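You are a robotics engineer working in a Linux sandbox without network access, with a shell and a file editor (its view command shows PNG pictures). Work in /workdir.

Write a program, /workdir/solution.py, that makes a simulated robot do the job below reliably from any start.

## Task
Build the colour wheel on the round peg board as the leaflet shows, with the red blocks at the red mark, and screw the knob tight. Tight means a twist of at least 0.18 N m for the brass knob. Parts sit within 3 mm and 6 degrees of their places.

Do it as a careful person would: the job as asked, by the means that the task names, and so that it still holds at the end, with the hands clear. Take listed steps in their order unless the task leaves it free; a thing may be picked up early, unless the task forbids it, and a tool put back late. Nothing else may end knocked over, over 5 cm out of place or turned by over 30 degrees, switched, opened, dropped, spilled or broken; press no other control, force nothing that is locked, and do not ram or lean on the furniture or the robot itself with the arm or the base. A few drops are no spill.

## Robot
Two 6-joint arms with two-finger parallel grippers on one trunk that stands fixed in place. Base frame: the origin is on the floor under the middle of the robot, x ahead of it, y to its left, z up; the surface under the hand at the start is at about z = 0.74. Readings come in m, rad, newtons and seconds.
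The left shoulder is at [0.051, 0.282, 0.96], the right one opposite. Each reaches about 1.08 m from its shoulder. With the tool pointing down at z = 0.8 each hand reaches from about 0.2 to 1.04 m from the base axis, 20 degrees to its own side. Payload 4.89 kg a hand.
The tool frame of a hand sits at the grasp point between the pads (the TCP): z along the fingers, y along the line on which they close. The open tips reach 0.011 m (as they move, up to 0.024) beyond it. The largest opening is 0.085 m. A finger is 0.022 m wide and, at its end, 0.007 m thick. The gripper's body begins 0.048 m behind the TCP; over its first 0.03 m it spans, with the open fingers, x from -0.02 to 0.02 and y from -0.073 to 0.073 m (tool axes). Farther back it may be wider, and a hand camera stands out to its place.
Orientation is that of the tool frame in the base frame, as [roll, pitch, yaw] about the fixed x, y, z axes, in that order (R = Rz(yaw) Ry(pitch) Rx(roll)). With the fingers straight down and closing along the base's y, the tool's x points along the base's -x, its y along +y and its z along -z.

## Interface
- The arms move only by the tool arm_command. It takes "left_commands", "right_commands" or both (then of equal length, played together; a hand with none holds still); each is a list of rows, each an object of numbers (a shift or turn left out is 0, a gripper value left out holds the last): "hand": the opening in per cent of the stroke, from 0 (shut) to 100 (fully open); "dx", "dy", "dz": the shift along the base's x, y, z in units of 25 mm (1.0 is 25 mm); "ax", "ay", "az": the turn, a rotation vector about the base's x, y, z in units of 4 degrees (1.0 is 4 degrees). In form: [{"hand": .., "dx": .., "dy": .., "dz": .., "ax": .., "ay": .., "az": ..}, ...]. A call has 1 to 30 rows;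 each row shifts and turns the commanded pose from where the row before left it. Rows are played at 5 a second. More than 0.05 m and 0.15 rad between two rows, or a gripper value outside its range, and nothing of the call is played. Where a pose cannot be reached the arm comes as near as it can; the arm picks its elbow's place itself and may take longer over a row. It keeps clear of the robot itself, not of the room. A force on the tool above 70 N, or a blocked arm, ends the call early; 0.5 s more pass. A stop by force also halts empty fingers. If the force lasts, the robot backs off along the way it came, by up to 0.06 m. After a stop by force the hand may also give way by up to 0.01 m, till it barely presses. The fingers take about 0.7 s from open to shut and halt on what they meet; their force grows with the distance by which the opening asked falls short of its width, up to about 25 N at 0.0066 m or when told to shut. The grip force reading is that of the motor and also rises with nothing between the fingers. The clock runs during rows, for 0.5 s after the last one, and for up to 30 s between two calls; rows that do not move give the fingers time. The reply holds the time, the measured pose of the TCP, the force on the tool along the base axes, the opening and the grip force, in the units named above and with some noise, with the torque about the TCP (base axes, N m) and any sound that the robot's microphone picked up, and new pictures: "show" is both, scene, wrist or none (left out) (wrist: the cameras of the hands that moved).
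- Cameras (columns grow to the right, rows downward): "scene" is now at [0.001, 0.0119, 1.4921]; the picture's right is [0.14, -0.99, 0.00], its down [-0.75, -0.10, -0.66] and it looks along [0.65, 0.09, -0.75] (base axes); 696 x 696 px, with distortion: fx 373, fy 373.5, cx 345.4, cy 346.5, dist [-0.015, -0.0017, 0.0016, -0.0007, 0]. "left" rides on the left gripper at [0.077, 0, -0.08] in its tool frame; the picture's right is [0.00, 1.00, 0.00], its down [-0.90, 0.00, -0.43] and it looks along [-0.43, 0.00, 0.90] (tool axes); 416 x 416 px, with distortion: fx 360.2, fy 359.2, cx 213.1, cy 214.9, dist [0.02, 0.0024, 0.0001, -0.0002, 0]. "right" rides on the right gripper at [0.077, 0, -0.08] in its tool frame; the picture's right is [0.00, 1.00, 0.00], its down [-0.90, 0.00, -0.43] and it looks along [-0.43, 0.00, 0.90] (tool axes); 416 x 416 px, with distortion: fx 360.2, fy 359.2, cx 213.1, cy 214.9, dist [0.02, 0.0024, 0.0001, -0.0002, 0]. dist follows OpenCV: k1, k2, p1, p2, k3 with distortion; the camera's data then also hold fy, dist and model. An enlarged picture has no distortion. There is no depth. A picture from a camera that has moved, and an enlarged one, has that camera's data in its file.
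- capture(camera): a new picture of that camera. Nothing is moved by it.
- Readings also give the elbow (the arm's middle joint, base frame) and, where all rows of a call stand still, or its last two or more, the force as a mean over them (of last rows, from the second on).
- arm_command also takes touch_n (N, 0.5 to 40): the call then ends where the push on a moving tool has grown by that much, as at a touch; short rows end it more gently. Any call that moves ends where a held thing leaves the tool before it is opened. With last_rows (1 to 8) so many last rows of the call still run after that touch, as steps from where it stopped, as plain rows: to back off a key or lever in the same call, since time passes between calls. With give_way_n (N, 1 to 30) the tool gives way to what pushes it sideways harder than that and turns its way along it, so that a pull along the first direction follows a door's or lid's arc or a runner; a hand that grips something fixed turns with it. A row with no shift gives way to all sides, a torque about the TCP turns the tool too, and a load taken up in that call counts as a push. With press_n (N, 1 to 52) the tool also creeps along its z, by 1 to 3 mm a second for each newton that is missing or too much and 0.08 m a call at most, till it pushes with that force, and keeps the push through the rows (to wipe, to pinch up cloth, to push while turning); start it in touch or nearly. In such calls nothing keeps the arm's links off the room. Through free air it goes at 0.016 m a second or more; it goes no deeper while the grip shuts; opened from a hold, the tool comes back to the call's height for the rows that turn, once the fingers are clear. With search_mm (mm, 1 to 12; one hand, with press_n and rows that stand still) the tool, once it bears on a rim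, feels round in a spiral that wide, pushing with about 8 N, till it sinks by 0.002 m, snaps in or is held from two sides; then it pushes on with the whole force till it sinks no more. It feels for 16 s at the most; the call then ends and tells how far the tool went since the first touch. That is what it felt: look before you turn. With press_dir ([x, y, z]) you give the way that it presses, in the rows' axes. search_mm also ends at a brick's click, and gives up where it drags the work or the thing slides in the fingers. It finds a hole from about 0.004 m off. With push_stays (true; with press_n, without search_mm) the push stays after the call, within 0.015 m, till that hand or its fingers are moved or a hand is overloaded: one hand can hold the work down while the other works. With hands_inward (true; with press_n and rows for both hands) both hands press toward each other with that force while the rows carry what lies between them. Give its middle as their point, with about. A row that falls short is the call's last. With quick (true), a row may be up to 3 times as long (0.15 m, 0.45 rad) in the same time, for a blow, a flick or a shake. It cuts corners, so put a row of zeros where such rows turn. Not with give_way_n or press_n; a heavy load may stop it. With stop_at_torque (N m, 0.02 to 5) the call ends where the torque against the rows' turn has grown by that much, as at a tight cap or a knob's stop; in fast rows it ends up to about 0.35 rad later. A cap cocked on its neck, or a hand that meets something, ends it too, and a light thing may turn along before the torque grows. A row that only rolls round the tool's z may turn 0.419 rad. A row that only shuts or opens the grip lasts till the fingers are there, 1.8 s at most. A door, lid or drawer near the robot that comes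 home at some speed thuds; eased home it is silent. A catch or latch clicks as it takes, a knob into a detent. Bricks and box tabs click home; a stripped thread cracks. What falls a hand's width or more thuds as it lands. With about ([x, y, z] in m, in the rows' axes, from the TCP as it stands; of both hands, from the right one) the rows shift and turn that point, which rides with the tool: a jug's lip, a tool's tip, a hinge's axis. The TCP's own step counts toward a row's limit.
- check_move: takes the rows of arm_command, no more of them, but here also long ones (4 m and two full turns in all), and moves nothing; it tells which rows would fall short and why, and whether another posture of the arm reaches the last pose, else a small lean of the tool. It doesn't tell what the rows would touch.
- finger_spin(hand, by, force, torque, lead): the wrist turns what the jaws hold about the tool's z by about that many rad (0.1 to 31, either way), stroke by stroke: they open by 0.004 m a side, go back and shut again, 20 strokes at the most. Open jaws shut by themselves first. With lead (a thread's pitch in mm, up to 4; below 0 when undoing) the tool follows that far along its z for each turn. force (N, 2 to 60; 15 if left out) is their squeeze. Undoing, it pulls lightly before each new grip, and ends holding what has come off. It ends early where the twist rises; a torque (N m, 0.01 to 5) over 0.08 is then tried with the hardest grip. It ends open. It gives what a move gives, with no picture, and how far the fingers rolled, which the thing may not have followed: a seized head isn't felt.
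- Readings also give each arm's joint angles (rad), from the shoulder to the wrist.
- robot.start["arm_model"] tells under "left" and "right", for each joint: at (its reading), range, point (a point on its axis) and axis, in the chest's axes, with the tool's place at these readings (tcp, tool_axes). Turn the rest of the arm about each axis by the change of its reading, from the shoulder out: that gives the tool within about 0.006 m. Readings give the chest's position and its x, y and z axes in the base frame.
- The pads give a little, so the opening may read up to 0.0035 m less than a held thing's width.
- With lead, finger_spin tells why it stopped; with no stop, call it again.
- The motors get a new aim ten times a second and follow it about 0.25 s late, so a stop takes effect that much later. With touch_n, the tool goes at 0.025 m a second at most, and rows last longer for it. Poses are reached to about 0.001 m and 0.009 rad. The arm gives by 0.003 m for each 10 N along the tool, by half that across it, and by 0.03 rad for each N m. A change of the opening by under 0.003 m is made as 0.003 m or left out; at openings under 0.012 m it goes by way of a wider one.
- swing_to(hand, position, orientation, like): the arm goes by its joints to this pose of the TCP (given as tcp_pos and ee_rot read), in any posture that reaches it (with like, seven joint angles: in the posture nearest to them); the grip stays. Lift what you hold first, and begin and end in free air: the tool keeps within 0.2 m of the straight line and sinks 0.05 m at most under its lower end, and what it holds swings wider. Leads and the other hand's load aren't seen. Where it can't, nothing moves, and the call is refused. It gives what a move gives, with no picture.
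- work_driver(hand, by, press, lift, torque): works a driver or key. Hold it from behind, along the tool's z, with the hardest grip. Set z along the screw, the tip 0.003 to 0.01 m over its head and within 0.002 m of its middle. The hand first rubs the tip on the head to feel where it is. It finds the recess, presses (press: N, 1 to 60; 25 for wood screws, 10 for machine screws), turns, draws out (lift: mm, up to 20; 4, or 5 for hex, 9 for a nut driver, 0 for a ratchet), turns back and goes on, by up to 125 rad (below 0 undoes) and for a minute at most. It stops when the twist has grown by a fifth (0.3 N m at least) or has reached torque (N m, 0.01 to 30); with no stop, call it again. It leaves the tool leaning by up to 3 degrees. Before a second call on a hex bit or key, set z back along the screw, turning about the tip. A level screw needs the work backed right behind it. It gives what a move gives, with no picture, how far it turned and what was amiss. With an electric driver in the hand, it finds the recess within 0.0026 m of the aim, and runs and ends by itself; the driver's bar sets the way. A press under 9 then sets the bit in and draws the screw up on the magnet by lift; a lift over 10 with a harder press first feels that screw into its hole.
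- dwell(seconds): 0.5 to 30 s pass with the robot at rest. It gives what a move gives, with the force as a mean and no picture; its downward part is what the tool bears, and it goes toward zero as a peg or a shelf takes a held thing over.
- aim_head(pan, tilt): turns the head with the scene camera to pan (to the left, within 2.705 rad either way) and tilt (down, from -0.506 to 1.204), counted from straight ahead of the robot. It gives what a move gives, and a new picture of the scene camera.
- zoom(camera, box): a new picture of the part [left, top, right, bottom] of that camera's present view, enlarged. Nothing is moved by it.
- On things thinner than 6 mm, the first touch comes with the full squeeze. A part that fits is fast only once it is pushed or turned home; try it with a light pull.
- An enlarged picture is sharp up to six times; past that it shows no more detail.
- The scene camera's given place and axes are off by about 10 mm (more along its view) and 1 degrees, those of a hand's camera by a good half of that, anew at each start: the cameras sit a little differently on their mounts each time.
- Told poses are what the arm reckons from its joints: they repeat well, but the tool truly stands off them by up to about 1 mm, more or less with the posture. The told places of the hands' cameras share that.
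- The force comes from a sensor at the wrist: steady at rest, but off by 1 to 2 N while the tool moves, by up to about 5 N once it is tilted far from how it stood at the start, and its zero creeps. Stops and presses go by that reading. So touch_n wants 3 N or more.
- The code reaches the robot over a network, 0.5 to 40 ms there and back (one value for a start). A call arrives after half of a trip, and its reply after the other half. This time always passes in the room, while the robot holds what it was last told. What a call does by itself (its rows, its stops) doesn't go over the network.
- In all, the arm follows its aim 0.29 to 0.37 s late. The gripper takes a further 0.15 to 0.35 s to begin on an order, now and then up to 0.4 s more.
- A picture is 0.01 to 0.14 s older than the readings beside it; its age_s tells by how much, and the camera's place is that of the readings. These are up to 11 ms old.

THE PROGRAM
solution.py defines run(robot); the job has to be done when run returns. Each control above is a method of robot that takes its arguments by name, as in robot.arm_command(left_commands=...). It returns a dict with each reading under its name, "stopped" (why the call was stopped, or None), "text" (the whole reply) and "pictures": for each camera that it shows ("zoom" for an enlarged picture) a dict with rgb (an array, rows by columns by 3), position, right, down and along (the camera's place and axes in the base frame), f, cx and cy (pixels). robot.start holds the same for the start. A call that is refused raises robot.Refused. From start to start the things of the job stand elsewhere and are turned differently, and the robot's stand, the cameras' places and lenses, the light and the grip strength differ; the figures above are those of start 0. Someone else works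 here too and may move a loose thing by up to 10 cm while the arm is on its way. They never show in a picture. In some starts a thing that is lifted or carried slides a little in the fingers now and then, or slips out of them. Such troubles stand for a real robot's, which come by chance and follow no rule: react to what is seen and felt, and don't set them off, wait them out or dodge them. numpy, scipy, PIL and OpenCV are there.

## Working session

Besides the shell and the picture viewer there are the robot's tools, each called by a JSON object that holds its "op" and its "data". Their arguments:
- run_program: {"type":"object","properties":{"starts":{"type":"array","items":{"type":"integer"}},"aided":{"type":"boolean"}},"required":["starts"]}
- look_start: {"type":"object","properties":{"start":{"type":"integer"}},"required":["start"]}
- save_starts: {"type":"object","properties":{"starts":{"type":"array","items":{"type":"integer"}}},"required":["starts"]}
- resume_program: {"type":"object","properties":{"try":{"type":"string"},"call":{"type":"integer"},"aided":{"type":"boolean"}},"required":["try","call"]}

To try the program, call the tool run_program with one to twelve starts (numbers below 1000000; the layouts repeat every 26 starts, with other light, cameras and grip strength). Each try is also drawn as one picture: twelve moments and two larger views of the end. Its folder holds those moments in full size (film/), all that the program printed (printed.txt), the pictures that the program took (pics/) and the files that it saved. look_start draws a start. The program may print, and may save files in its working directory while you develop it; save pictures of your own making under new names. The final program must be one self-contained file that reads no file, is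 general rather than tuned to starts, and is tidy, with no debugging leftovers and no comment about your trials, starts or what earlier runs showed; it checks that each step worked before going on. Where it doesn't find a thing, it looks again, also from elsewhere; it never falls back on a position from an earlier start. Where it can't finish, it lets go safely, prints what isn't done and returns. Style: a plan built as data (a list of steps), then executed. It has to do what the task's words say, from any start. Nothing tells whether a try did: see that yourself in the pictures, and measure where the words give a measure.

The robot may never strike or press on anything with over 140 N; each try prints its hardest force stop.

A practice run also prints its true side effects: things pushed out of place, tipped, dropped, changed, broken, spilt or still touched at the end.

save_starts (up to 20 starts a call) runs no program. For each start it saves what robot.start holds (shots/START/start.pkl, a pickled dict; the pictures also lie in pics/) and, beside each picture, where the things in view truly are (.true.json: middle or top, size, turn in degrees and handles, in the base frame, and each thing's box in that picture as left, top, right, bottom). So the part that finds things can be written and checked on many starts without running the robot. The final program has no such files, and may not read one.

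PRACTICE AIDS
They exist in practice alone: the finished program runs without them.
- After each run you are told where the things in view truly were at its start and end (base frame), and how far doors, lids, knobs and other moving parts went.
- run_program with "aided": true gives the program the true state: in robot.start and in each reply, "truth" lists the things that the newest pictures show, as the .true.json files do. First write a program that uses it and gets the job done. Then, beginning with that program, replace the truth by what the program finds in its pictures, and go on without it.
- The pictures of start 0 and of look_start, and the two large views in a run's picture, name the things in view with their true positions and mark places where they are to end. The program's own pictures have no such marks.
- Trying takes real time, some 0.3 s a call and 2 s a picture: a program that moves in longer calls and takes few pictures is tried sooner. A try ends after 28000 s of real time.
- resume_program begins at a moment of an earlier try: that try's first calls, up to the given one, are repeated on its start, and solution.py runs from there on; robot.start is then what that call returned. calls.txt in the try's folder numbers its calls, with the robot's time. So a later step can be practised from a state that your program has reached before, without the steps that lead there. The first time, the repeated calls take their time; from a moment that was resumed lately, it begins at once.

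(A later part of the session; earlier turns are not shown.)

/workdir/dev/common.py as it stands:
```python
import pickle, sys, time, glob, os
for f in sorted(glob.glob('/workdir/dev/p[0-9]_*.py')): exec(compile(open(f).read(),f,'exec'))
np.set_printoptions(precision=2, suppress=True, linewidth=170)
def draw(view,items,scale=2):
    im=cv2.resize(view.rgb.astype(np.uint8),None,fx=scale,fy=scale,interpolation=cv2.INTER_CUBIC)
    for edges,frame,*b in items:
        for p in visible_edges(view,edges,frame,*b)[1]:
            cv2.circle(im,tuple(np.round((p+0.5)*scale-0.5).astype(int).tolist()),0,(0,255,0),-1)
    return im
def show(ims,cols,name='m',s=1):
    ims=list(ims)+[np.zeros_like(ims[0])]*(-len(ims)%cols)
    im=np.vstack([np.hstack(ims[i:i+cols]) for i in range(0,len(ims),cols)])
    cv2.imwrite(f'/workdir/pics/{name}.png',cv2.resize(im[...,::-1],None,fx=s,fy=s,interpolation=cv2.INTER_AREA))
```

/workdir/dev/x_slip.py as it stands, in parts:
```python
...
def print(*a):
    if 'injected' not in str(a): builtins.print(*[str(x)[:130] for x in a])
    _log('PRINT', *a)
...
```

{"op": "run_program", "data": {"starts": [34,35,36,37]}}

```text
start 34: the program ran to its end; ended at 3116 s after 1693 calls; force stops 0; side effects: none; picture: runs/026_start34/film.png
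truly, at the start (base frame, m): round peg board middle [0.832, 0.176, 0.79], turned -89.0 degrees; deep red block middle [0.639, 0.326, 0.749], turned -171.0 degrees; deep orange block middle [0.768, 0.357, 0.749], turned 83.0 degrees; deep yellow block middle [0.953, 0.53, 0.749], turned 32.0 degrees; deep green block middle [0.843, 0.423, 0.749], turned -84.0 degrees; deep teal block middle [0.862, 0.535, 0.749], turned 108.0 degrees; deep blue block middle [0.663, 0.429, 0.749], turned -89.0 degrees; deep purple block middle [0.761, 0.456, 0.749], turned 172.0 degrees; deep pink block middle [0.95, 0.384, 0.749], turned 100.0 degrees; pale red block middle [1.035, -0.084, 0.755], turned -67.0 degrees; pale orange block middle [0.974, -0.005, 0.755], turned 178.0 degrees; pale yellow block middle [0.682, -0.098, 0.755], turned 73.0 degrees; pale green block middle [0.77, -0.055, 0.755], turned -37.0 degrees; pale teal block middle [0.739, 0.018, 0.755], turned 172.0 degrees; pale blue block middle [0.639, 0.086, 0.755], turned -147.0 degrees; pale purple block middle [0.902, -0.031, 0.755], turned 67.0 degrees
truly, at the end (base frame, m): round peg board middle [0.768, 0.194, 0.79], turned -124.0 degrees; deep red block middle [0.7, 0.239, 0.769], turned 56.0 degrees; deep orange block middle [0.688, 0.178, 0.769], turned 101.0 degrees; deep yellow block middle [0.723, 0.126, 0.769], turned 147.0 degrees; deep green block middle [0.784, 0.114, 0.769], turned -169.0 degrees; deep teal block middle [0.836, 0.149, 0.769], turned -124.0 degrees; deep blue block middle [0.847, 0.21, 0.769], turned -79.0 degrees; deep purple block middle [0.813, 0.262, 0.769], turned -34.0 degrees; deep pink block middle [0.751, 0.275, 0.769], turned 11.0 degrees; pale red block middle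 [0.73, 0.22, 0.775], turned 56.0 degrees; pale orange block middle [0.646, 0.389, 0.755], turned -60.0 degrees; pale yellow block middle [0.743, 0.156, 0.775], turned 146.0 degrees; pale green block middle [0.777, 0.149, 0.775], turned -169.0 degrees; pale teal block middle [0.807, 0.169, 0.775], turned -123.0 degrees; pale blue block middle [0.773, 0.233, 0.781], turned -84.0 degrees; pale purple block middle [0.629, -0.12, 0.755], turned 0.0 degrees
fit the pale orange block: the pale orange block does not go in
fit the pale orange block: the pale orange block does not go in
fit the pale orange block: the pale orange block does not go in
fit the pale orange block: the pale orange block does not go in
fit the pale orange block: the pale orange block does not go in
fit the pale orange block: the pale orange block has slid in the fingers
fit the pale orange block: the pale orange block does not go in
fit the pale orange block: the pale orange block does not go in
fit the pale orange block: the pale orange block does not go in
fit the pale orange block: the pale orange block does not go in
fit the pale orange block: the pale orange block does not go in
SKIPPED fit the pale orange block it went wrong too often
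fit the pale yellow block: the pale yellow block cannot go to its seat as it is held
SKIPPED fit the pale blue block no hand can get at the pale blue block
fit the pale purple block: the pale purple block is not where it was
SKIPPED fit the pale purple block the pale purple block cannot be brought to its seat
SKIPPED fit the pale pink block the pale pink block cannot be brought to its seat
fit the black hub: the black hub has slid in the fingers
fit the black hub: the black hub is not where it was
fit the black hub: the black hub does not go in
fit the black hub: the black hub does not go in
fit the black hub: the black hub does not go in
fit the black hub: the black hub does not go in
fit the black hub: the black hub does not go in
fit the black hub: the black hub does not go in
fit the black hub: the black hub does not go in
fit the black hub: the black hub does not go in
fit the black hub: the black hub does not go in
Stopped: it went wrong too often. Not done: fit the black hub; fit the grey disc; fit the white disc; fit the brass knob; screw th
cpu 247 s, robot 3116 s, 1693 calls

start 35: the program ran to its end; ended at 1326 s after 758 calls; force stops 0; side effects: none; picture: runs/026_start35/film.png
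truly, at the start (base frame, m): round peg board middle [0.83, 0.22, 0.79], turned -90.0 degrees; deep red block middle [0.665, 0.299, 0.749], turned -77.0 degrees; deep orange block middle [0.746, 0.411, 0.749], turned 116.0 degrees; deep yellow block middle [0.929, 0.557, 0.749], turned -134.0 degrees; deep green block middle [0.827, 0.413, 0.749], turned -90.0 degrees; deep teal block middle [0.834, 0.536, 0.749], turned -95.0 degrees; deep blue block middle [0.674, 0.543, 0.749], turned -112.0 degrees; deep purple block middle [0.648, 0.427, 0.749], turned -107.0 degrees; deep pink block middle [0.946, 0.44, 0.749], turned 113.0 degrees; pale red block middle [0.906, 0.038, 0.755], turned -76.0 degrees; pale orange block middle [0.979, -0.031, 0.755], turned -3.0 degrees; pale yellow block middle [0.698, -0.107, 0.755], turned 58.0 degrees; pale green block middle [0.691, -0.018, 0.755], turned -34.0 degrees; pale teal block middle [0.757, -0.01, 0.755], turned -100.0 degrees; pale blue block middle [0.662, 0.104, 0.755], turned 77.0 degrees; pale purple block middle [0.84, 0.047, 0.755], turned -91.0 degrees
truly, at the end (base frame, m): round peg board middle [0.829, 0.219, 0.79], turned -90.0 degrees; deep red block middle [0.748, 0.219, 0.769], turned 90.0 degrees; deep orange block middle [0.772, 0.161, 0.769], turned 136.0 degrees; deep yellow block middle [0.829, 0.137, 0.769], turned -180.0 degrees; deep green block middle [0.887, 0.162, 0.769], turned -134.0 degrees; deep teal block middle [0.911, 0.22, 0.769], turned -90.0 degrees; deep blue block middle [0.887, 0.277, 0.769], turned -45.0 degrees; deep purple block middle [0.829, 0.301, 0.769], turned 0.0 degrees; deep pink block middle [0.772, 0.277, 0.769], turned 45.0 degrees; pale red block middle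 [0.783, 0.219, 0.775], turned 90.0 degrees; pale orange block middle [0.797, 0.187, 0.775], turned 135.0 degrees; pale yellow block middle [0.83, 0.173, 0.775], turned 179.0 degrees; pale green block middle [0.862, 0.187, 0.775], turned -135.0 degrees; pale teal block middle [0.876, 0.22, 0.775], turned -90.0 degrees; pale blue block middle [0.862, 0.252, 0.775], turned -45.0 degrees; pale purple block middle [0.829, 0.265, 0.775], turned 0.0 degrees
fit the deep teal block: natural stop
The wheel is built and the knob is tight.
cpu 89 s, robot 1326 s, 758 calls

start 36: the program ran to its end; ended at 2840 s after 1689 calls; force stops 0; side effects: none; picture: runs/026_start36/film.png
truly, at the start (base frame, m): round peg board middle [0.816, 0.158, 0.79], turned -88.0 degrees; deep red block middle [0.637, 0.406, 0.749], turned -33.0 degrees; deep orange block middle [0.639, 0.25, 0.749], turned -103.0 degrees; deep yellow block middle [0.985, 0.492, 0.749], turned 17.0 degrees; deep green block middle [0.853, 0.355, 0.749], turned 94.0 degrees; deep teal block middle [0.852, 0.499, 0.749], turned -62.0 degrees; deep blue block middle [0.653, 0.528, 0.749], turned -49.0 degrees; deep purple block middle [0.727, 0.392, 0.749], turned -95.0 degrees; deep pink block middle [0.935, 0.351, 0.749], turned -92.0 degrees; pale red block middle [1.016, -0.052, 0.755], turned -96.0 degrees; pale orange block middle [0.958, -0.044, 0.755], turned -102.0 degrees; pale yellow block middle [0.668, -0.085, 0.755], turned 105.0 degrees; pale green block middle [0.728, -0.135, 0.755], turned -95.0 degrees; pale teal block middle [0.728, -0.021, 0.755], turned 174.0 degrees; pale blue block middle [0.607, 0.152, 0.755], turned -145.0 degrees; pale purple block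 middle [0.843, -0.028, 0.755], turned 167.0 degrees
truly, at the end (base frame, m): round peg board middle [0.808, 0.167, 0.79], turned -87.0 degrees; deep red block middle [0.727, 0.162, 0.769], turned 94.0 degrees; deep orange block middle [0.755, 0.106, 0.769], turned 138.0 degrees; deep yellow block middle [0.814, 0.086, 0.769], turned -177.0 degrees; deep green block middle [0.87, 0.113, 0.769], turned -132.0 degrees; deep teal block middle [0.89, 0.172, 0.769], turned -87.0 degrees; deep blue block middle [0.863, 0.228, 0.769], turned -42.0 degrees; deep purple block middle [0.804, 0.248, 0.769], turned 3.0 degrees; deep pink block middle [0.748, 0.222, 0.769], turned 48.0 degrees; pale red block middle [0.763, 0.165, 0.775], turned 93.0 degrees; pale orange block middle [0.796, 0.136, 0.782], turned -176.0 degrees; pale yellow block middle [0.63, -0.089, 0.755], turned 90.0 degrees; pale green block middle [0.844, 0.136, 0.775], turned -132.0 degrees; pale teal block middle [0.855, 0.17, 0.775], turned -87.0 degrees; pale blue block middle [0.84, 0.202, 0.775], turned -42.0 degrees; pale purple block middle [0.816, 0.099, 0.793], turned 177.0 degrees
SKIPPED fit the pale orange block no hand can get at the pale orange block
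fit the pale yellow block: the pale yellow block has slid in the fingers
fit the pale yellow block: the pale yellow block has slid in the fingers
fit the pale yellow block: stopped in row 2 (left hand): the held thing left the tool; the commanded pose is now the measured one
SKIPPED fit the pale yellow block the pale yellow block cannot be brought to its seat
fit the pale teal block: the pale teal block cannot go to its seat as it is held
SKIPPED fit the pale purple block the pale purple block is not to be found
fit the pale pink block: the pale pink block does not go in
fit the pale pink block: the pale pink block does not go in
fit the pale pink block: the pale pink block has slid in the fingers
fit the pale pink block: the pale pink block does not go in
fit the pale pink block: the pale pink block has slid in the fingers
fit the pale pink block: the pale pink block has slid in the fingers
fit the black hub: the black hub does not go in
fit the black hub: the black hub does not go in
fit the black hub: the black hub does not go in
fit the black hub: stopped in row 7 (left hand): the held thing left the tool; the commanded pose is now the measured one
fit the black hub: the black hub does not go in
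fit the black hub: the black hub does not go in
fit the black hub: the black hub does not go in
fit the black hub: the black hub does not go in
fit the black hub: the black hub does not go in
fit the black hub: the black hub does not go in
fit the black hub: the black hub does not go in
Stopped: it went wrong too often. Not done: fit the black hub; fit the grey disc; fit the white disc; fit the brass knob; screw th
cpu 274 s, robot 2840 s, 1689 calls

start 37: the program ran to its end; ended at 1588 s after 964 calls; force stops 0; side effects: none; picture: runs/026_start37/film.png
truly, at the start (base frame, m): round peg board middle [0.854, 0.153, 0.79], turned -93.0 degrees; deep red block middle [0.657, 0.339, 0.749], turned -162.0 degrees; deep orange block middle [0.776, 0.341, 0.749], turned -80.0 degrees; deep yellow block middle [0.955, 0.486, 0.749], turned -20.0 degrees; deep green block middle [0.855, 0.385, 0.749], turned -97.0 degrees; deep teal block middle [0.841, 0.478, 0.749], turned 10.0 degrees; deep blue block middle [0.655, 0.432, 0.749], turned -157.0 degrees; deep purple block middle [0.743, 0.449, 0.749], turned -101.0 degrees; deep pink block middle [0.956, 0.367, 0.749], turned -37.0 degrees; pale red block middle [0.883, -0.202, 0.755], turned -21.0 degrees; pale orange block middle [0.909, -0.102, 0.755], turned -78.0 degrees; pale yellow block middle [0.644, -0.221, 0.755], turned 118.0 degrees; pale green block middle [0.661, -0.097, 0.755], turned 70.0 degrees; pale teal block middle [0.752, -0.066, 0.755], turned 171.0 degrees; pale blue block middle [0.652, 0.006, 0.755], turned 84.0 degrees; pale purple block middle [0.84, -0.067, 0.755], turned 85.0 degrees
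truly, at the end (base frame, m): round peg board middle [0.854, 0.153, 0.79], turned -93.0 degrees; deep red block middle [0.772, 0.158, 0.769], turned 86.0 degrees; deep orange block middle [0.792, 0.099, 0.769], turned 131.0 degrees; deep yellow block middle [0.848, 0.071, 0.769], turned 176.0 degrees; deep green block middle [0.908, 0.092, 0.769], turned -138.0 degrees; deep teal block middle [0.936, 0.148, 0.769], turned -93.0 degrees; deep blue block middle [0.915, 0.207, 0.769], turned -48.0 degrees; deep purple block middle [0.858, 0.234, 0.769], turned -3.0 degrees; deep pink block middle [0.799, 0.214, 0.769], turned 42.0 degrees; pale red block middle [0.808, 0.156, 0.775], turned 86.0 degrees; pale orange block middle [0.818, 0.122, 0.775], turned 132.0 degrees; pale yellow block middle [0.851, 0.107, 0.775], turned 177.0 degrees; pale green block middle [0.885, 0.119, 0.775], turned -139.0 degrees; pale teal block middle [0.899, 0.151, 0.775], turned -94.0 degrees; pale blue block middle [0.888, 0.184, 0.775], turned -48.0 degrees; pale purple block middle [0.856, 0.199, 0.775], turned -3.0 degrees
fit the deep yellow block: the fingers did not get round the deep yellow block
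fit the pale green block: the pale green block has slid in the fingers
The wheel is built and the knob is tight.
cpu 116 s, robot 1588 s, 964 calls
```

```bash
cd /workdir/dev && grep -n "" ../runs/026_start34/log.txt | grep -v astray | awk -F: '/TAKE pale red/{f=1} f' | head -75 | cut -c1-175
```

```text
85:[269 392s] TAKE pale red block [1035.31  -84.39  740.66] up+0 right -35/+0>-35/+0 w 46 to [ 0.93 -0.13] cost 10 up+0
86:[278 409s] INJECT pale red block [ 925.  -130.6  831.7]
87:[280 411s] PRINT fit the pale red block: injected drop
88:[280 411s]   lost pale red block
89:[282 413s]   glimpse pale red block [ 930.5  -117.04  768.22]
90:[288 421s] FOUND pale red block 4 (array([ 934.98, -113.64,  757.63]), 'end+0')
91:[288 421s] TAKE pale red block [938.25 -98.49 757.63] end+0 right +28/+22>-45/-0 w 32 to [ 0.65 -0.33] cost 3 up+15
92:[296 436s]   hold True [-0.06 -2.17  0.14] mm [-0.03  0.04 -0.  ] deg gap 0.0318 sup 1.00
93:[298 438s]   lost pale red block
94:[303 443s]   glimpse pale red block [ 644.51 -325.13  765.52]
95:[309 449s] FOUND pale red block 4 (array([ 644.29, -325.31,  756.16]), 'up+0')
96:[309 449s] TAKE pale red block [ 644.29 -325.31  740.66] up+0 left +35/+0>+35/+0 w 32 to [0.78 0.18] cost 3 up+0
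97:[319 473s]   hold True [-0.1   0.79  0.64] mm [ 0.    0.   -0.02] deg gap 0.0318 sup 0.82
98:[319 473s]   board True [-0.62  1.14  0.26] mm [0.   0.   0.05] deg sup 0.70 n 309
99:[321 478s]   insert True 0.8 mm F [-1.2, 0.9, 4.2] aim-tool [ 0.35  0.04 -0.43] mm [0.04 0.05 0.1 ] deg
100:[324 481s]   board True [-0.35 -0.44 -0.12] mm [0.   0.   0.08] deg sup 0.72 n 544
101:[324 481s]   seat pale red block True 1 sup 0.97 n 116 [ 0.06 -0.01  0.92 -0.56 -0.42 -0.04]
102:[324 481s] TAKE pale orange block [974.33  -5.63 740.66] up+0 left -35/+0>-35/+0 w 32 to [0.79 0.15] cost 3 up+0
103:[332 494s] INJECT pale orange block [787.2 154.4 869.3]
104:[334 496s] PRINT fit the pale orange block: injected drop
105:[334 496s]   lost pale orange block
106:[336 498s]   glimpse pale orange block [828.82 158.57 811.62]
107:[342 505s]   nothing pale orange block 4 False
108:[344 507s]   glimpse pale orange block [851.04 221.53 825.82]
109:[350 513s]   nothing pale orange block 4 False
110:[352 516s]   glimpse pale orange block [793.37 217.27 808.71]
111:[358 522s]   nothing pale orange block 4 False
112:[360 524s]   glimpse pale orange block [934.82 168.99 812.4 ]
113:[366 530s]   nothing pale orange block 4 False
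114:[368 533s]   glimpse pale orange block [843.29 133.85 810.91]
115:[374 540s]   nothing pale orange block 4 False
116:[376 542s]   glimpse pale orange block [787.35  78.11 796.89]
117:[382 548s]   nothing pale orange block 4 False
120:[386 556s]   glimpse pale orange block [831.76 243.82 818.42]
121:[392 562s]   nothing pale orange block 4 False
122:[394 565s]   glimpse pale orange block [784.72 293.83 781.54]
123:[400 571s]   nothing pale orange block 4 False
124:[402 574s]   glimpse pale orange block [915.63 291.76 818.9 ]
125:[408 580s]   nothing pale orange block 4 False
126:[418 598s]   glimpse pale orange block [924.48 618.96 762.92]
127:[424 604s]   nothing pale orange block 4 False
128:[428 610s]   glimpse pale orange block [1065.54  465.81  802.75]
129:[434 617s]   nothing pale orange block 4 False
130:[444 634s]   glimpse pale orange block [798.54 220.22 826.44]
131:[450 641s]   nothing pale orange block 4 False
132:[452 643s]   glimpse pale orange block [850.54 227.17 818.18]
133:[458 649s]   nothing pale orange block 4 False
134:[460 652s]   glimpse pale orange block [745.61 256.97 795.81]
135:[466 658s]   nothing pale orange block 4 False
136:[468 660s]   glimpse pale orange block [934.69 197.67 825.01]
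137:[474 666s]   nothing pale orange block 4 False
138:[476 669s]   glimpse pale orange block [913.03 116.43 793.75]
139:[482 676s]   nothing pale orange block 4 False
140:[484 678s]   glimpse pale orange block [755.28 103.14 770.94]
141:[490 684s]   nothing pale orange block 4 False
142:[494 690s]   glimpse pale orange block [898.4  284.53 765.52]
143:[500 696s]   nothing pale orange block 4 False
144:[502 699s]   glimpse pale orange block [754.93 305.06 808.06]
145:[508 705s]   nothing pale orange block 4 False
146:[520 725s]   glimpse pale orange block [900.95 617.68 787.34]
147:[526 732s]   nothing pale orange block 4 False
148:[540 755s]   glimpse pale orange block [811.9  202.6  792.45]
149:[546 762s]   nothing pale orange block 4 False
150:[548 765s]   glimpse pale orange block [841.12 165.82 800.54]
151:[554 770s] FOUND pale orange block 4 (array([836.94, 148.19, 782.76]), 'end+25')
152:[554 770s] TAKE pale orange block [847.56 157.46 776.32] end+25 left +31/-21>-30/-0 w 32 to [0.69 0.36] cost 4 up+0
153:[562 786s]   hold True [-0.14  1.91 -0.33] mm [-0.04  0.06 -0.  ] deg gap 0.0318 sup 0.95
154:[567 792s] TAKE pale orange block [690.   360.   740.66] up+0 left +35/+0>+35/+0 w 32 to [0.79 0.15] cost 3 up+0
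155:[575 807s]   hold True [ 0.18 -0.36 -1.86] mm [ 0.   -0.   -0.02] deg gap 0.0318 sup 0.88
156:[575 807s]   board True [ 1.14 -1.07 -0.01] mm [ 0.    0.   -0.41] deg sup 0.66 n 278
157:[577 808s] STOP arm_command stopped in row 13 (left hand): the force on the tool changed by as much as was asked; the commanded pose now l [[0.7865, 0.1554, 0.8162]]
158:[578 812s] TEXT ['the left tool went since the first touch: [0.0029, 0.0019, 0.0]']
161:[579 830s]   insert False 33.3 mm F [-0.2, -1.0, -1.4] aim-tool [0. 0. 0.] mm [ 0. -0. -0.] deg
162:[581 831s]   hold True [ 0.03  0.28 -0.33] mm [ 0.   -0.   -0.01] deg gap 0.0318 sup 0.91
163:[581 831s]   board True [-0.63  0.35  0.21] mm [0.   0.   0.17] deg sup 0.66 n 289
```

```bash
cd /workdir/dev && python3 rp.py 026_start34 324 350 4 && cp ../pics/m.png ../pics/m1.png && python3 rp.py 026_start34 548 581 4
```

```text
(no output)
```

View /workdir/pics/m1.png

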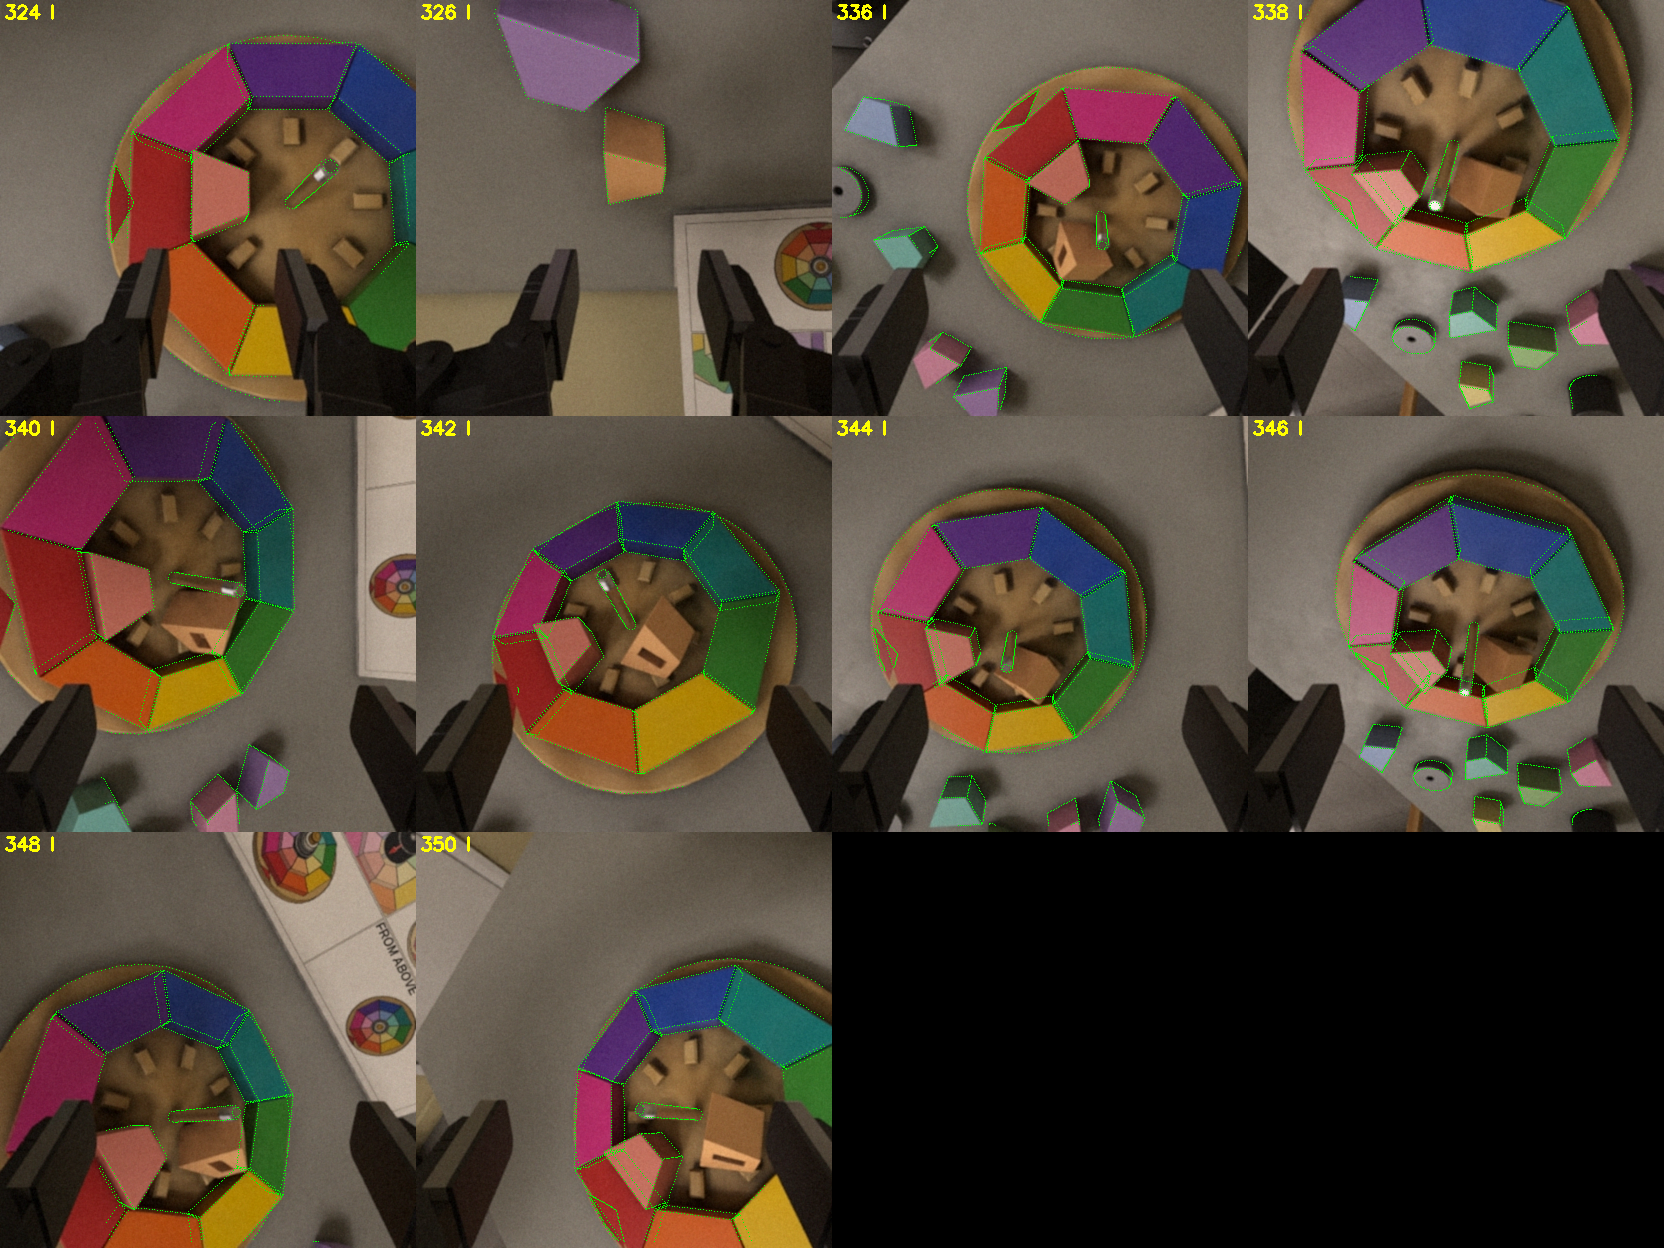

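View /workdir/pics/m.png

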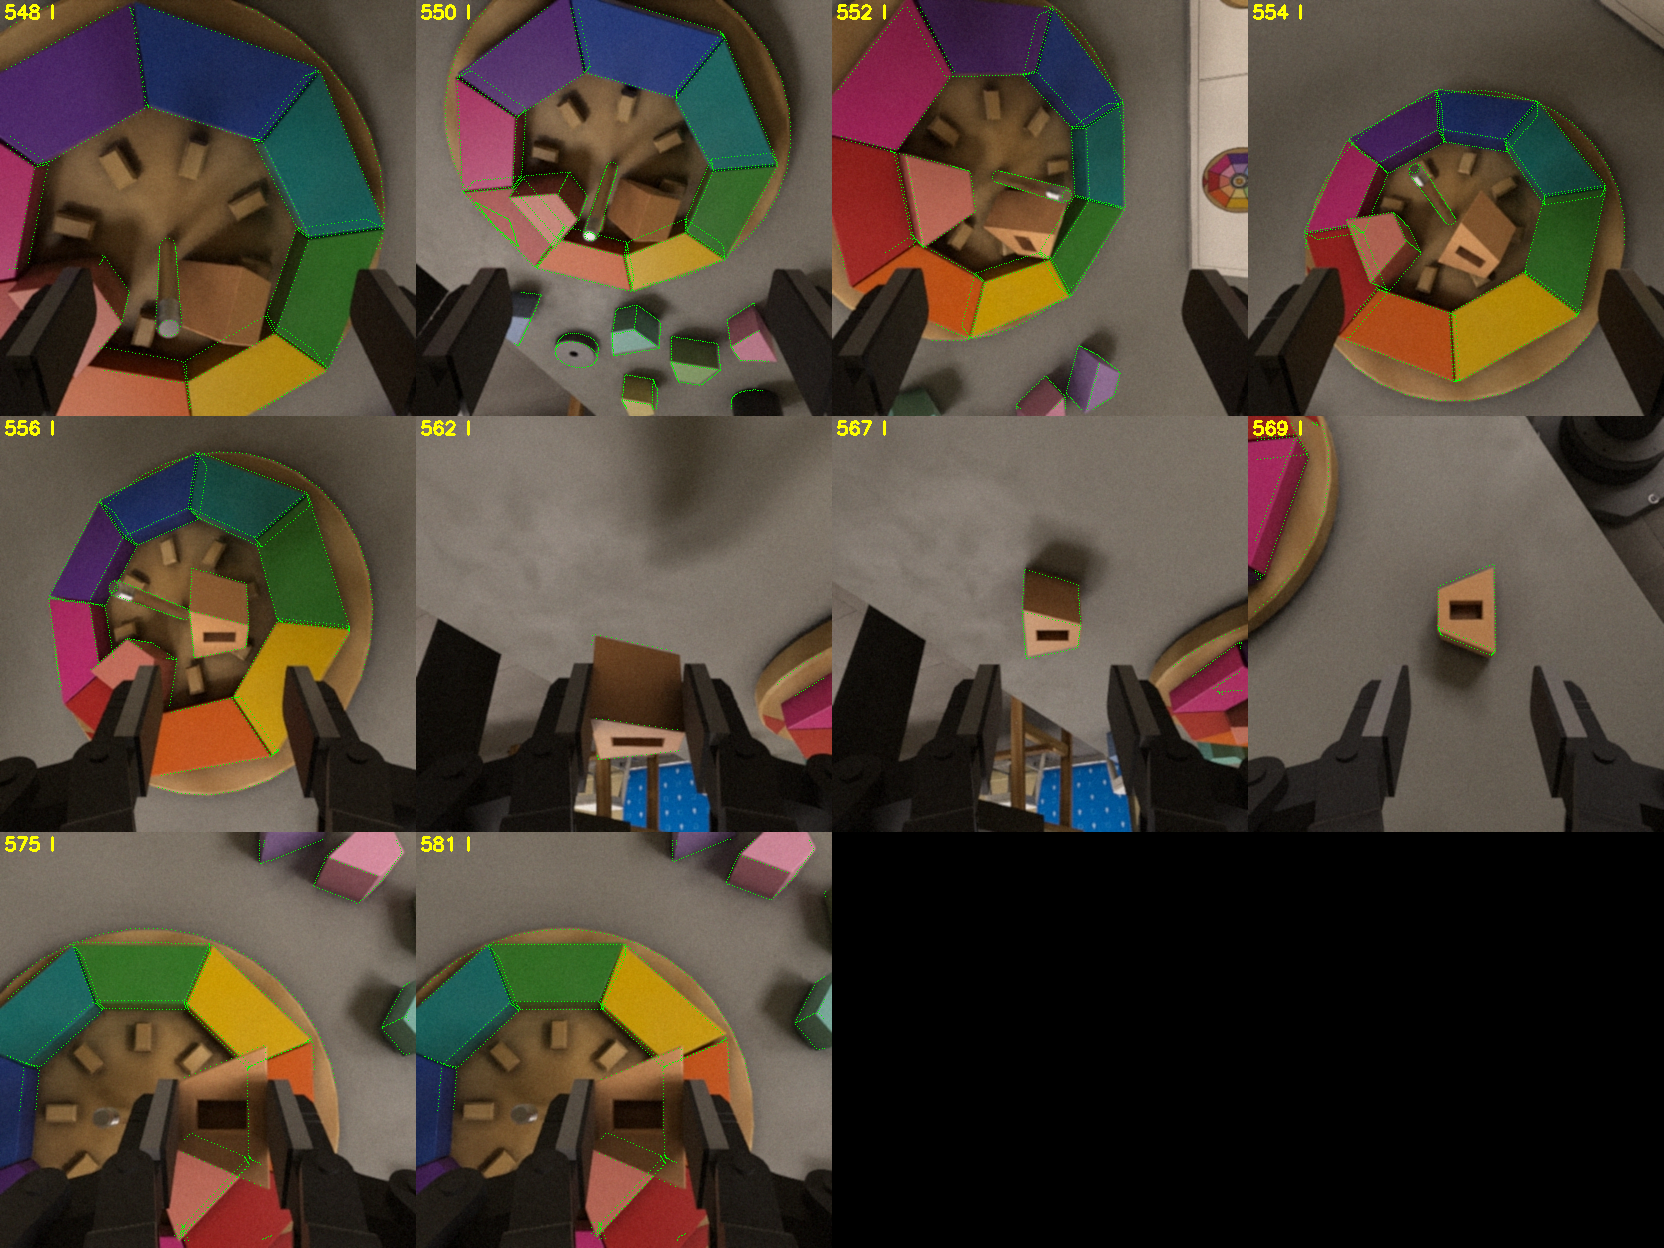

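```bash
cd /workdir/dev && grep -v "astray\|hold True\|board True" ../runs/026_start34/log.txt | awk '/TAKE pale blue/{f=1} f' | head -14 | cut -c1-175; echo ======; grep -v "astray\|hold True\|board True" ../runs/026_start36/log.txt | awk '/TAKE pale red/{f=1} f' | head -60 | cut -c1-175
```

```text
[980 1874s] TAKE pale blue block [640.22  86.5  740.66] up+0 left +35/+0>+35/+0 w 32 to [0.84 0.23] cost 3 up+0
[988 1889s] INJECT pale blue block [833.  238.4 868.8]
[990 1892s] PRINT fit the pale blue block: injected drop
[990 1892s]   lost pale blue block
[992 1893s]   glimpse pale blue block [792.48 256.71 776.29]
[998 1901s] FOUND pale blue block 4 (array([791.74, 254.9 , 782.1 ]), 'long+38')
[998 1901s] PRINT SKIPPED fit the pale blue block no hand can get at the pale blue block
[998 1901s] GIVEUP Traceback (most recent call last):
  File "solution.py", line 1998, in perform
    _perform(builder, title, step, *a)
    ~~~~~~~~^^^^^^^^^^^^^^^^^^^^^^^^^^
  File "solution.py", line 1860, in perform
    return step(builder, *arguments)
  File "solution.py", line 1827, in fit
======
[297 422s] TAKE pale red block [1017.72  -49.95  740.02] up+0 right -35/+0>-35/+0 w 46 to [ 0.93 -0.12] cost 10 up+0
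[306 438s] INJECT pale red block [973.6 -91.9 840.9]
[308 440s] PRINT fit the pale red block: injected drop
[308 440s]   lost pale red block
[310 442s]   glimpse pale red block [1010.65  -45.66  760.05]
[316 449s] FOUND pale red block 4 (array([1013.07,  -44.77,  755.52]), 'up+0')
[316 449s] TAKE pale red block [1013.07  -44.77  740.02] up+0 right -35/-0>-35/+0 w 46 to [ 0.93 -0.12] cost 9 up+0
[329 469s] TAKE pale red block [ 929.79 -119.95  740.02] up+0 left -35/+0>-35/+0 w 32 to [0.77 0.16] cost 4 up+0
[340 492s]   insert True 0.4 mm F [0.4, 1.3, 2.5] aim-tool [-0.24 -0.28  0.85] mm [-0.02 -0.33 -0.17] deg
[343 495s]   seat pale red block True 1 sup 0.97 n 105 [-0.09 -0.01  0.04 -1.17  0.24  0.33]
[343 495s] TAKE pale orange block [957.8  -40.38 740.02] up+0 right -35/+0>-35/+0 w 32 to [0.78 0.12] cost 5 up+0
[352 514s] INJECT pale orange block [818.7  91.  864.5]
[354 516s] PRINT fit the pale orange block: injected drop
[354 516s]   lost pale orange block
[357 523s]   glimpse pale orange block [825.53 123.   792.75]
[363 529s] FOUND pale orange block 4 (array([804.77, 128.47, 781.77]), 'end+22')
[363 529s] PRINT SKIPPED fit the pale orange block no hand can get at the pale orange block
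[363 529s] GIVEUP Traceback (most recent call last):
  File "solution.py", line 1998, in perform
    _perform(builder, title, step, *a)
    ~~~~~~~~^^^^^^^^^^^^^^^^^^^^^^^^^^
  File "solution.py", line 1860, in perform
    return step(builder, *arguments)
  File "solution.py", line 1827, in fit
    self.put_aside(strays[0] if strays else part)
    ~~~~~~~~~~~~~~^^^^^^^^^^^^^^^^^^^^^^^^^^^^^^^
  File "solution.py", line 1799, in put_aside
    raise Unfinished(f"no hand can get at the {part.name}")
<run_path>.Unfinished: no hand can get at the pale orange block

[368 546s] TAKE pale yellow block [669.75 -82.89 740.02] up+0 left +0/+0>+0/+0 w 32 to [ 0.63 -0.09] cost 0 up+0
[381 567s] TAKE pale yellow block [629.09 -89.49 740.02] up+0 left +0/+0>+0/+0 w 32 to [ 0.63 -0.09] cost 0 up+0
[394 586s] TAKE pale yellow block [630.44 -88.57 740.02] up+0 left +0/+0>+0/+0 w 32 to [ 0.63 -0.09] cost 0 up+0
[407 606s] TAKE pale yellow block [629.88 -88.85 740.02] up+0 left +0/+0>+0/+0 w 32 to [ 0.63 -0.09] cost 0 up+0
[420 624s] TAKE pale yellow block [629.79 -89.29 740.02] up+0 left +0/+0>+0/+0 w 32 to [ 0.63 -0.09] cost 0 up+0
[433 644s] TAKE pale yellow block [629.37 -87.49 740.02] up+0 left +0/+0>+0/+0 w 32 to [ 0.63 -0.09] cost 0 up+0
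[446 664s] TAKE pale yellow block [630.26 -88.8  740.02] up+0 left +0/+0>+0/+0 w 32 to [ 0.63 -0.09] cost 0 up+0
[454 677s] PRINT fit the pale yellow block: the pale yellow block has slid in the fingers
[461 684s] TAKE pale yellow block [630.04 -88.93 740.02] up+0 left +0/+0>+0/+0 w 32 to [ 0.63 -0.09] cost 0 up+0
[474 702s] TAKE pale yellow block [630.09 -88.57 740.02] up+0 left +0/+0>+0/+0 w 32 to [ 0.63 -0.09] cost 0 up+0
[487 720s] TAKE pale yellow block [629.81 -88.83 740.02] up+0 left +0/+0>+0/+0 w 32 to [ 0.63 -0.09] cost 0 up+0
[495 733s] PRINT fit the pale yellow block: the pale yellow block has slid in the fingers
[502 741s] TAKE pale yellow block [629.69 -88.28 740.02] up+0 left +0/+0>+0/+0 w 32 to [ 0.63 -0.09] cost 0 up+0
[515 759s] TAKE pale yellow block [629.56 -88.43 740.02] up+0 left +0/+0>+0/+0 w 32 to [ 0.63 -0.09] cost 0 up+0
[528 778s] TAKE pale yellow block [629.94 -88.55 740.02] up+0 left +0/+0>+0/+0 w 32 to [ 0.63 -0.09] cost 0 up+0
[541 796s] TAKE pale yellow block [629.77 -88.46 740.02] up+0 left +0/+0>+0/+0 w 32 to [ 0.63 -0.09] cost 0 up+0
[554 816s] TAKE pale yellow block [629.54 -88.5  740.02] up+0 left +0/+0>+0/+0 w 32 to [ 0.63 -0.09] cost 0 up+0
[567 834s] TAKE pale yellow block [630.08 -88.28 740.02] up+0 left +0/+0>+0/+0 w 32 to [ 0.63 -0.09] cost 0 up+0
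[580 853s] TAKE pale yellow block [630.06 -88.38 740.02] up+0 left +0/+0>+0/+0 w 32 to [ 0.63 -0.09] cost 0 up+0
[593 872s] TAKE pale yellow block [630.72 -88.43 740.02] up+0 left +0/+0>+0/+0 w 32 to [ 0.63 -0.09] cost 0 up+0
[606 892s] TAKE pale yellow block [630.01 -88.97 740.02] up+0 left +0/+0>+0/+0 w 32 to [ 0.63 -0.09] cost 0 up+0
[612 903s] STOP arm_command stopped in row 2 (left hand): the held thing left the tool; the commanded pose is now the measured one [[0.63, -0.0878, 0.8051]]
[612 904s] PRINT fit the pale yellow block: stopped in row 2 (left hand): the held thing left the tool; the commanded pose is now the measured one
[612 904s]   lost pale yellow block
[615 910s]   glimpse pale yellow block [ 641.58 -104.62  763.09]
[621 917s] FOUND pale yellow block 4 (array([ 641.02, -104.03,  755.52]), 'up+0')
[621 917s] TAKE pale yellow block [ 641.02 -104.03  740.02] up+0 left -0/+0>+0/+0 w 32 to [ 0.63 -0.09] cost 0 up+0
[635 941s] TAKE pale yellow block [630.41 -88.39 740.02] up+0 left +0/+0>+0/+0 w 32 to [ 0.63 -0.09] cost 0 up+0
[648 960s] TAKE pale yellow block [629.89 -89.04 740.02] up+0 left +0/+0>+0/+0 w 32 to [ 0.63 -0.09] cost 0 up+0
[661 978s] TAKE pale yellow block [629.55 -88.43 740.02] up+0 left +0/+0>+0/+0 w 32 to [ 0.63 -0.09] cost 0 up+0
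```

```bash
cd /workdir/dev && python3 rp.py 026_start34 992 998 4 && cp ../pics/m.png ../pics/m1.png && python3 rp.py 026_start36 357 363 4 && python3 -c "
import cv2,numpy as np
cv2.imwrite('../pics/m.png',np.vstack([cv2.imread('../pics/m1.png'),cv2.imread('../pics/m.png')]))"; python3 - <<'E'
import glob,re
# where did dropped parts end, over all runs with logs
for d in sorted(glob.glob('/workdir/runs/0[12]*')):
    try: L=open(d+'/log.txt').read().split('\n')
    except: continue
    for i,l in enumerate(L):
        if 'held thing left' in l and 'STOP' in l:
            take=[x for x in L[:i] if 'TAKE' in x][-1]; found=next((x for x in L[i:] if 'FOUND' in x),'')
            print(d[-11:],take.split('TAKE')[1][:45],'|',re.sub(r'.*stopped in (row \d+).*\[\[(.*)\]\]',r'\1 \2',l),l[:12],take[:12],'|',found.split('array')[-1][:60])
E
```

```text
/013_start1  pale pink block [ 851.23 -142.47  740.37] ri | row 3 0.8395, -0.1196, 0.8311 [375 536s] S [367 524s] T | 
/013_start4  deep teal block [884.57 358.2  740.35] left  | row 7 0.9494, 0.1099, 0.8426 [142 189s] S [134 174s] T | 
/014_start8  deep yellow block [953.67 530.57 740.13] lef | row 17 0.8406, 0.1236, 0.89 [99 120s] ST [92 111s] TA | 
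/015_start3  deep blue block [721.69 368.77 740.16] up+0  | row 2 0.718, 0.3669, 0.7953 [239 333s] S [233 326s] T | ([718.93, 372.85, 749.16]), 'up+0')
/015_start3  pale red block [ 859.26 -210.24  769.39] ove | row 5 0.8179, -0.2476, 0.818 [313 439s] S [306 429s] T | ([ 851.17, -240.54,  761.62]), 'end+30')
/015_start3  pale yellow block [661.37 -57.08 740.16] up+ | row 9 0.7092, -0.034, 0.846 [415 602s] S [407 589s] T | ([773.89,   0.95, 755.12]), 'long+2')
021_start27  deep green block [773.34 371.61 740.14] up+0 | row 2 0.7688, 0.37, 0.7951 [129 192s] S [123 185s] T | ([776.26, 368.32, 749.14]), 'up+0')
021_start27  deep teal block [850.25 520.13 740.14] up+0  | row 9 0.8707, 0.4325, 0.8217 [157 234s] S [150 224s] T | ([849.32, 463.62, 749.14]), 'up+0')
021_start27  brass knob [ 737.85 -172.43  740.14] up+0 le | row 8 0.8109, 0.0502, 0.8595 [418 674s] S [411 666s] T | ([785.34, -37.02, 752.94]), 'side+0')
021_start30  deep teal block [883.83 358.89 740.11] up+0  | row 4 0.8974, 0.3101, 0.8209 [145 214s] S [137 201s] T | ([883.65, 356.05, 749.11]), 'up+0')
021_start30  pale red block [ 690.25 -390.05  740.11] up+ | row 1 0.6898, -0.3981, 0.807 [234 342s] S [227 333s] T | ([ 692.59, -395.06,  755.61]), 'up+0')
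021_start30  pale blue block [ 725.39 -114.32  740.11] up | row 5 0.7249, -0.1077, 0.918 [334 514s] S [326 500s] T | ([746.5 , -69.3 , 756.11]), 'short+0')
022_start31  pale orange block [ 885.42 -135.87  740.11]  | row 7 0.8851, -0.0593, 0.9211 [314 449s] S [306 436s] T | ([760.77, -96.36, 756.11]), 'short+0')
022_start31  pale green block [ 678.05 -212.54  740.11] u | row 6 0.7194, -0.1415, 0.8486 [442 650s] S [434 638s] T | ([ 653.08, -178.32,  756.11]), 'long+0')
022_start32  deep blue block [640.39 311.46 739.79] up+0  | row 8 0.7695, 0.1927, 0.8177 [218 313s] S [210 300s] T | ([732.13, 231.84, 748.79]), 'up+0')
022_start32  deep pink block [918.33 235.64 739.79] up+0  | row 2 0.9182, 0.2404, 0.7944 [325 458s] S [319 451s] T | ([916.82, 234.03, 748.79]), 'up+0')
026_start35  deep teal block [834.75 536.66 739.55] up+0  | row 6 0.881, 0.3532, 0.8238 [152 220s] S [145 211s] T | ([858.88, 416.26, 748.55]), 'up+0')
026_start36  pale yellow block [630.01 -88.97 740.02] up+ | row 2 0.63, -0.0878, 0.8051 [612 903s] S [606 892s] T | ([ 641.02, -104.03,  755.52]), 'up+0')
026_start36  black hub [660.97 327.67 740.02] up+0 left + | row 7 0.7643, 0.2104, 0.8978 [1459 2302s] [1452 2295s] | ([701.  , 274.38, 760.  ]), 'up+0')
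```

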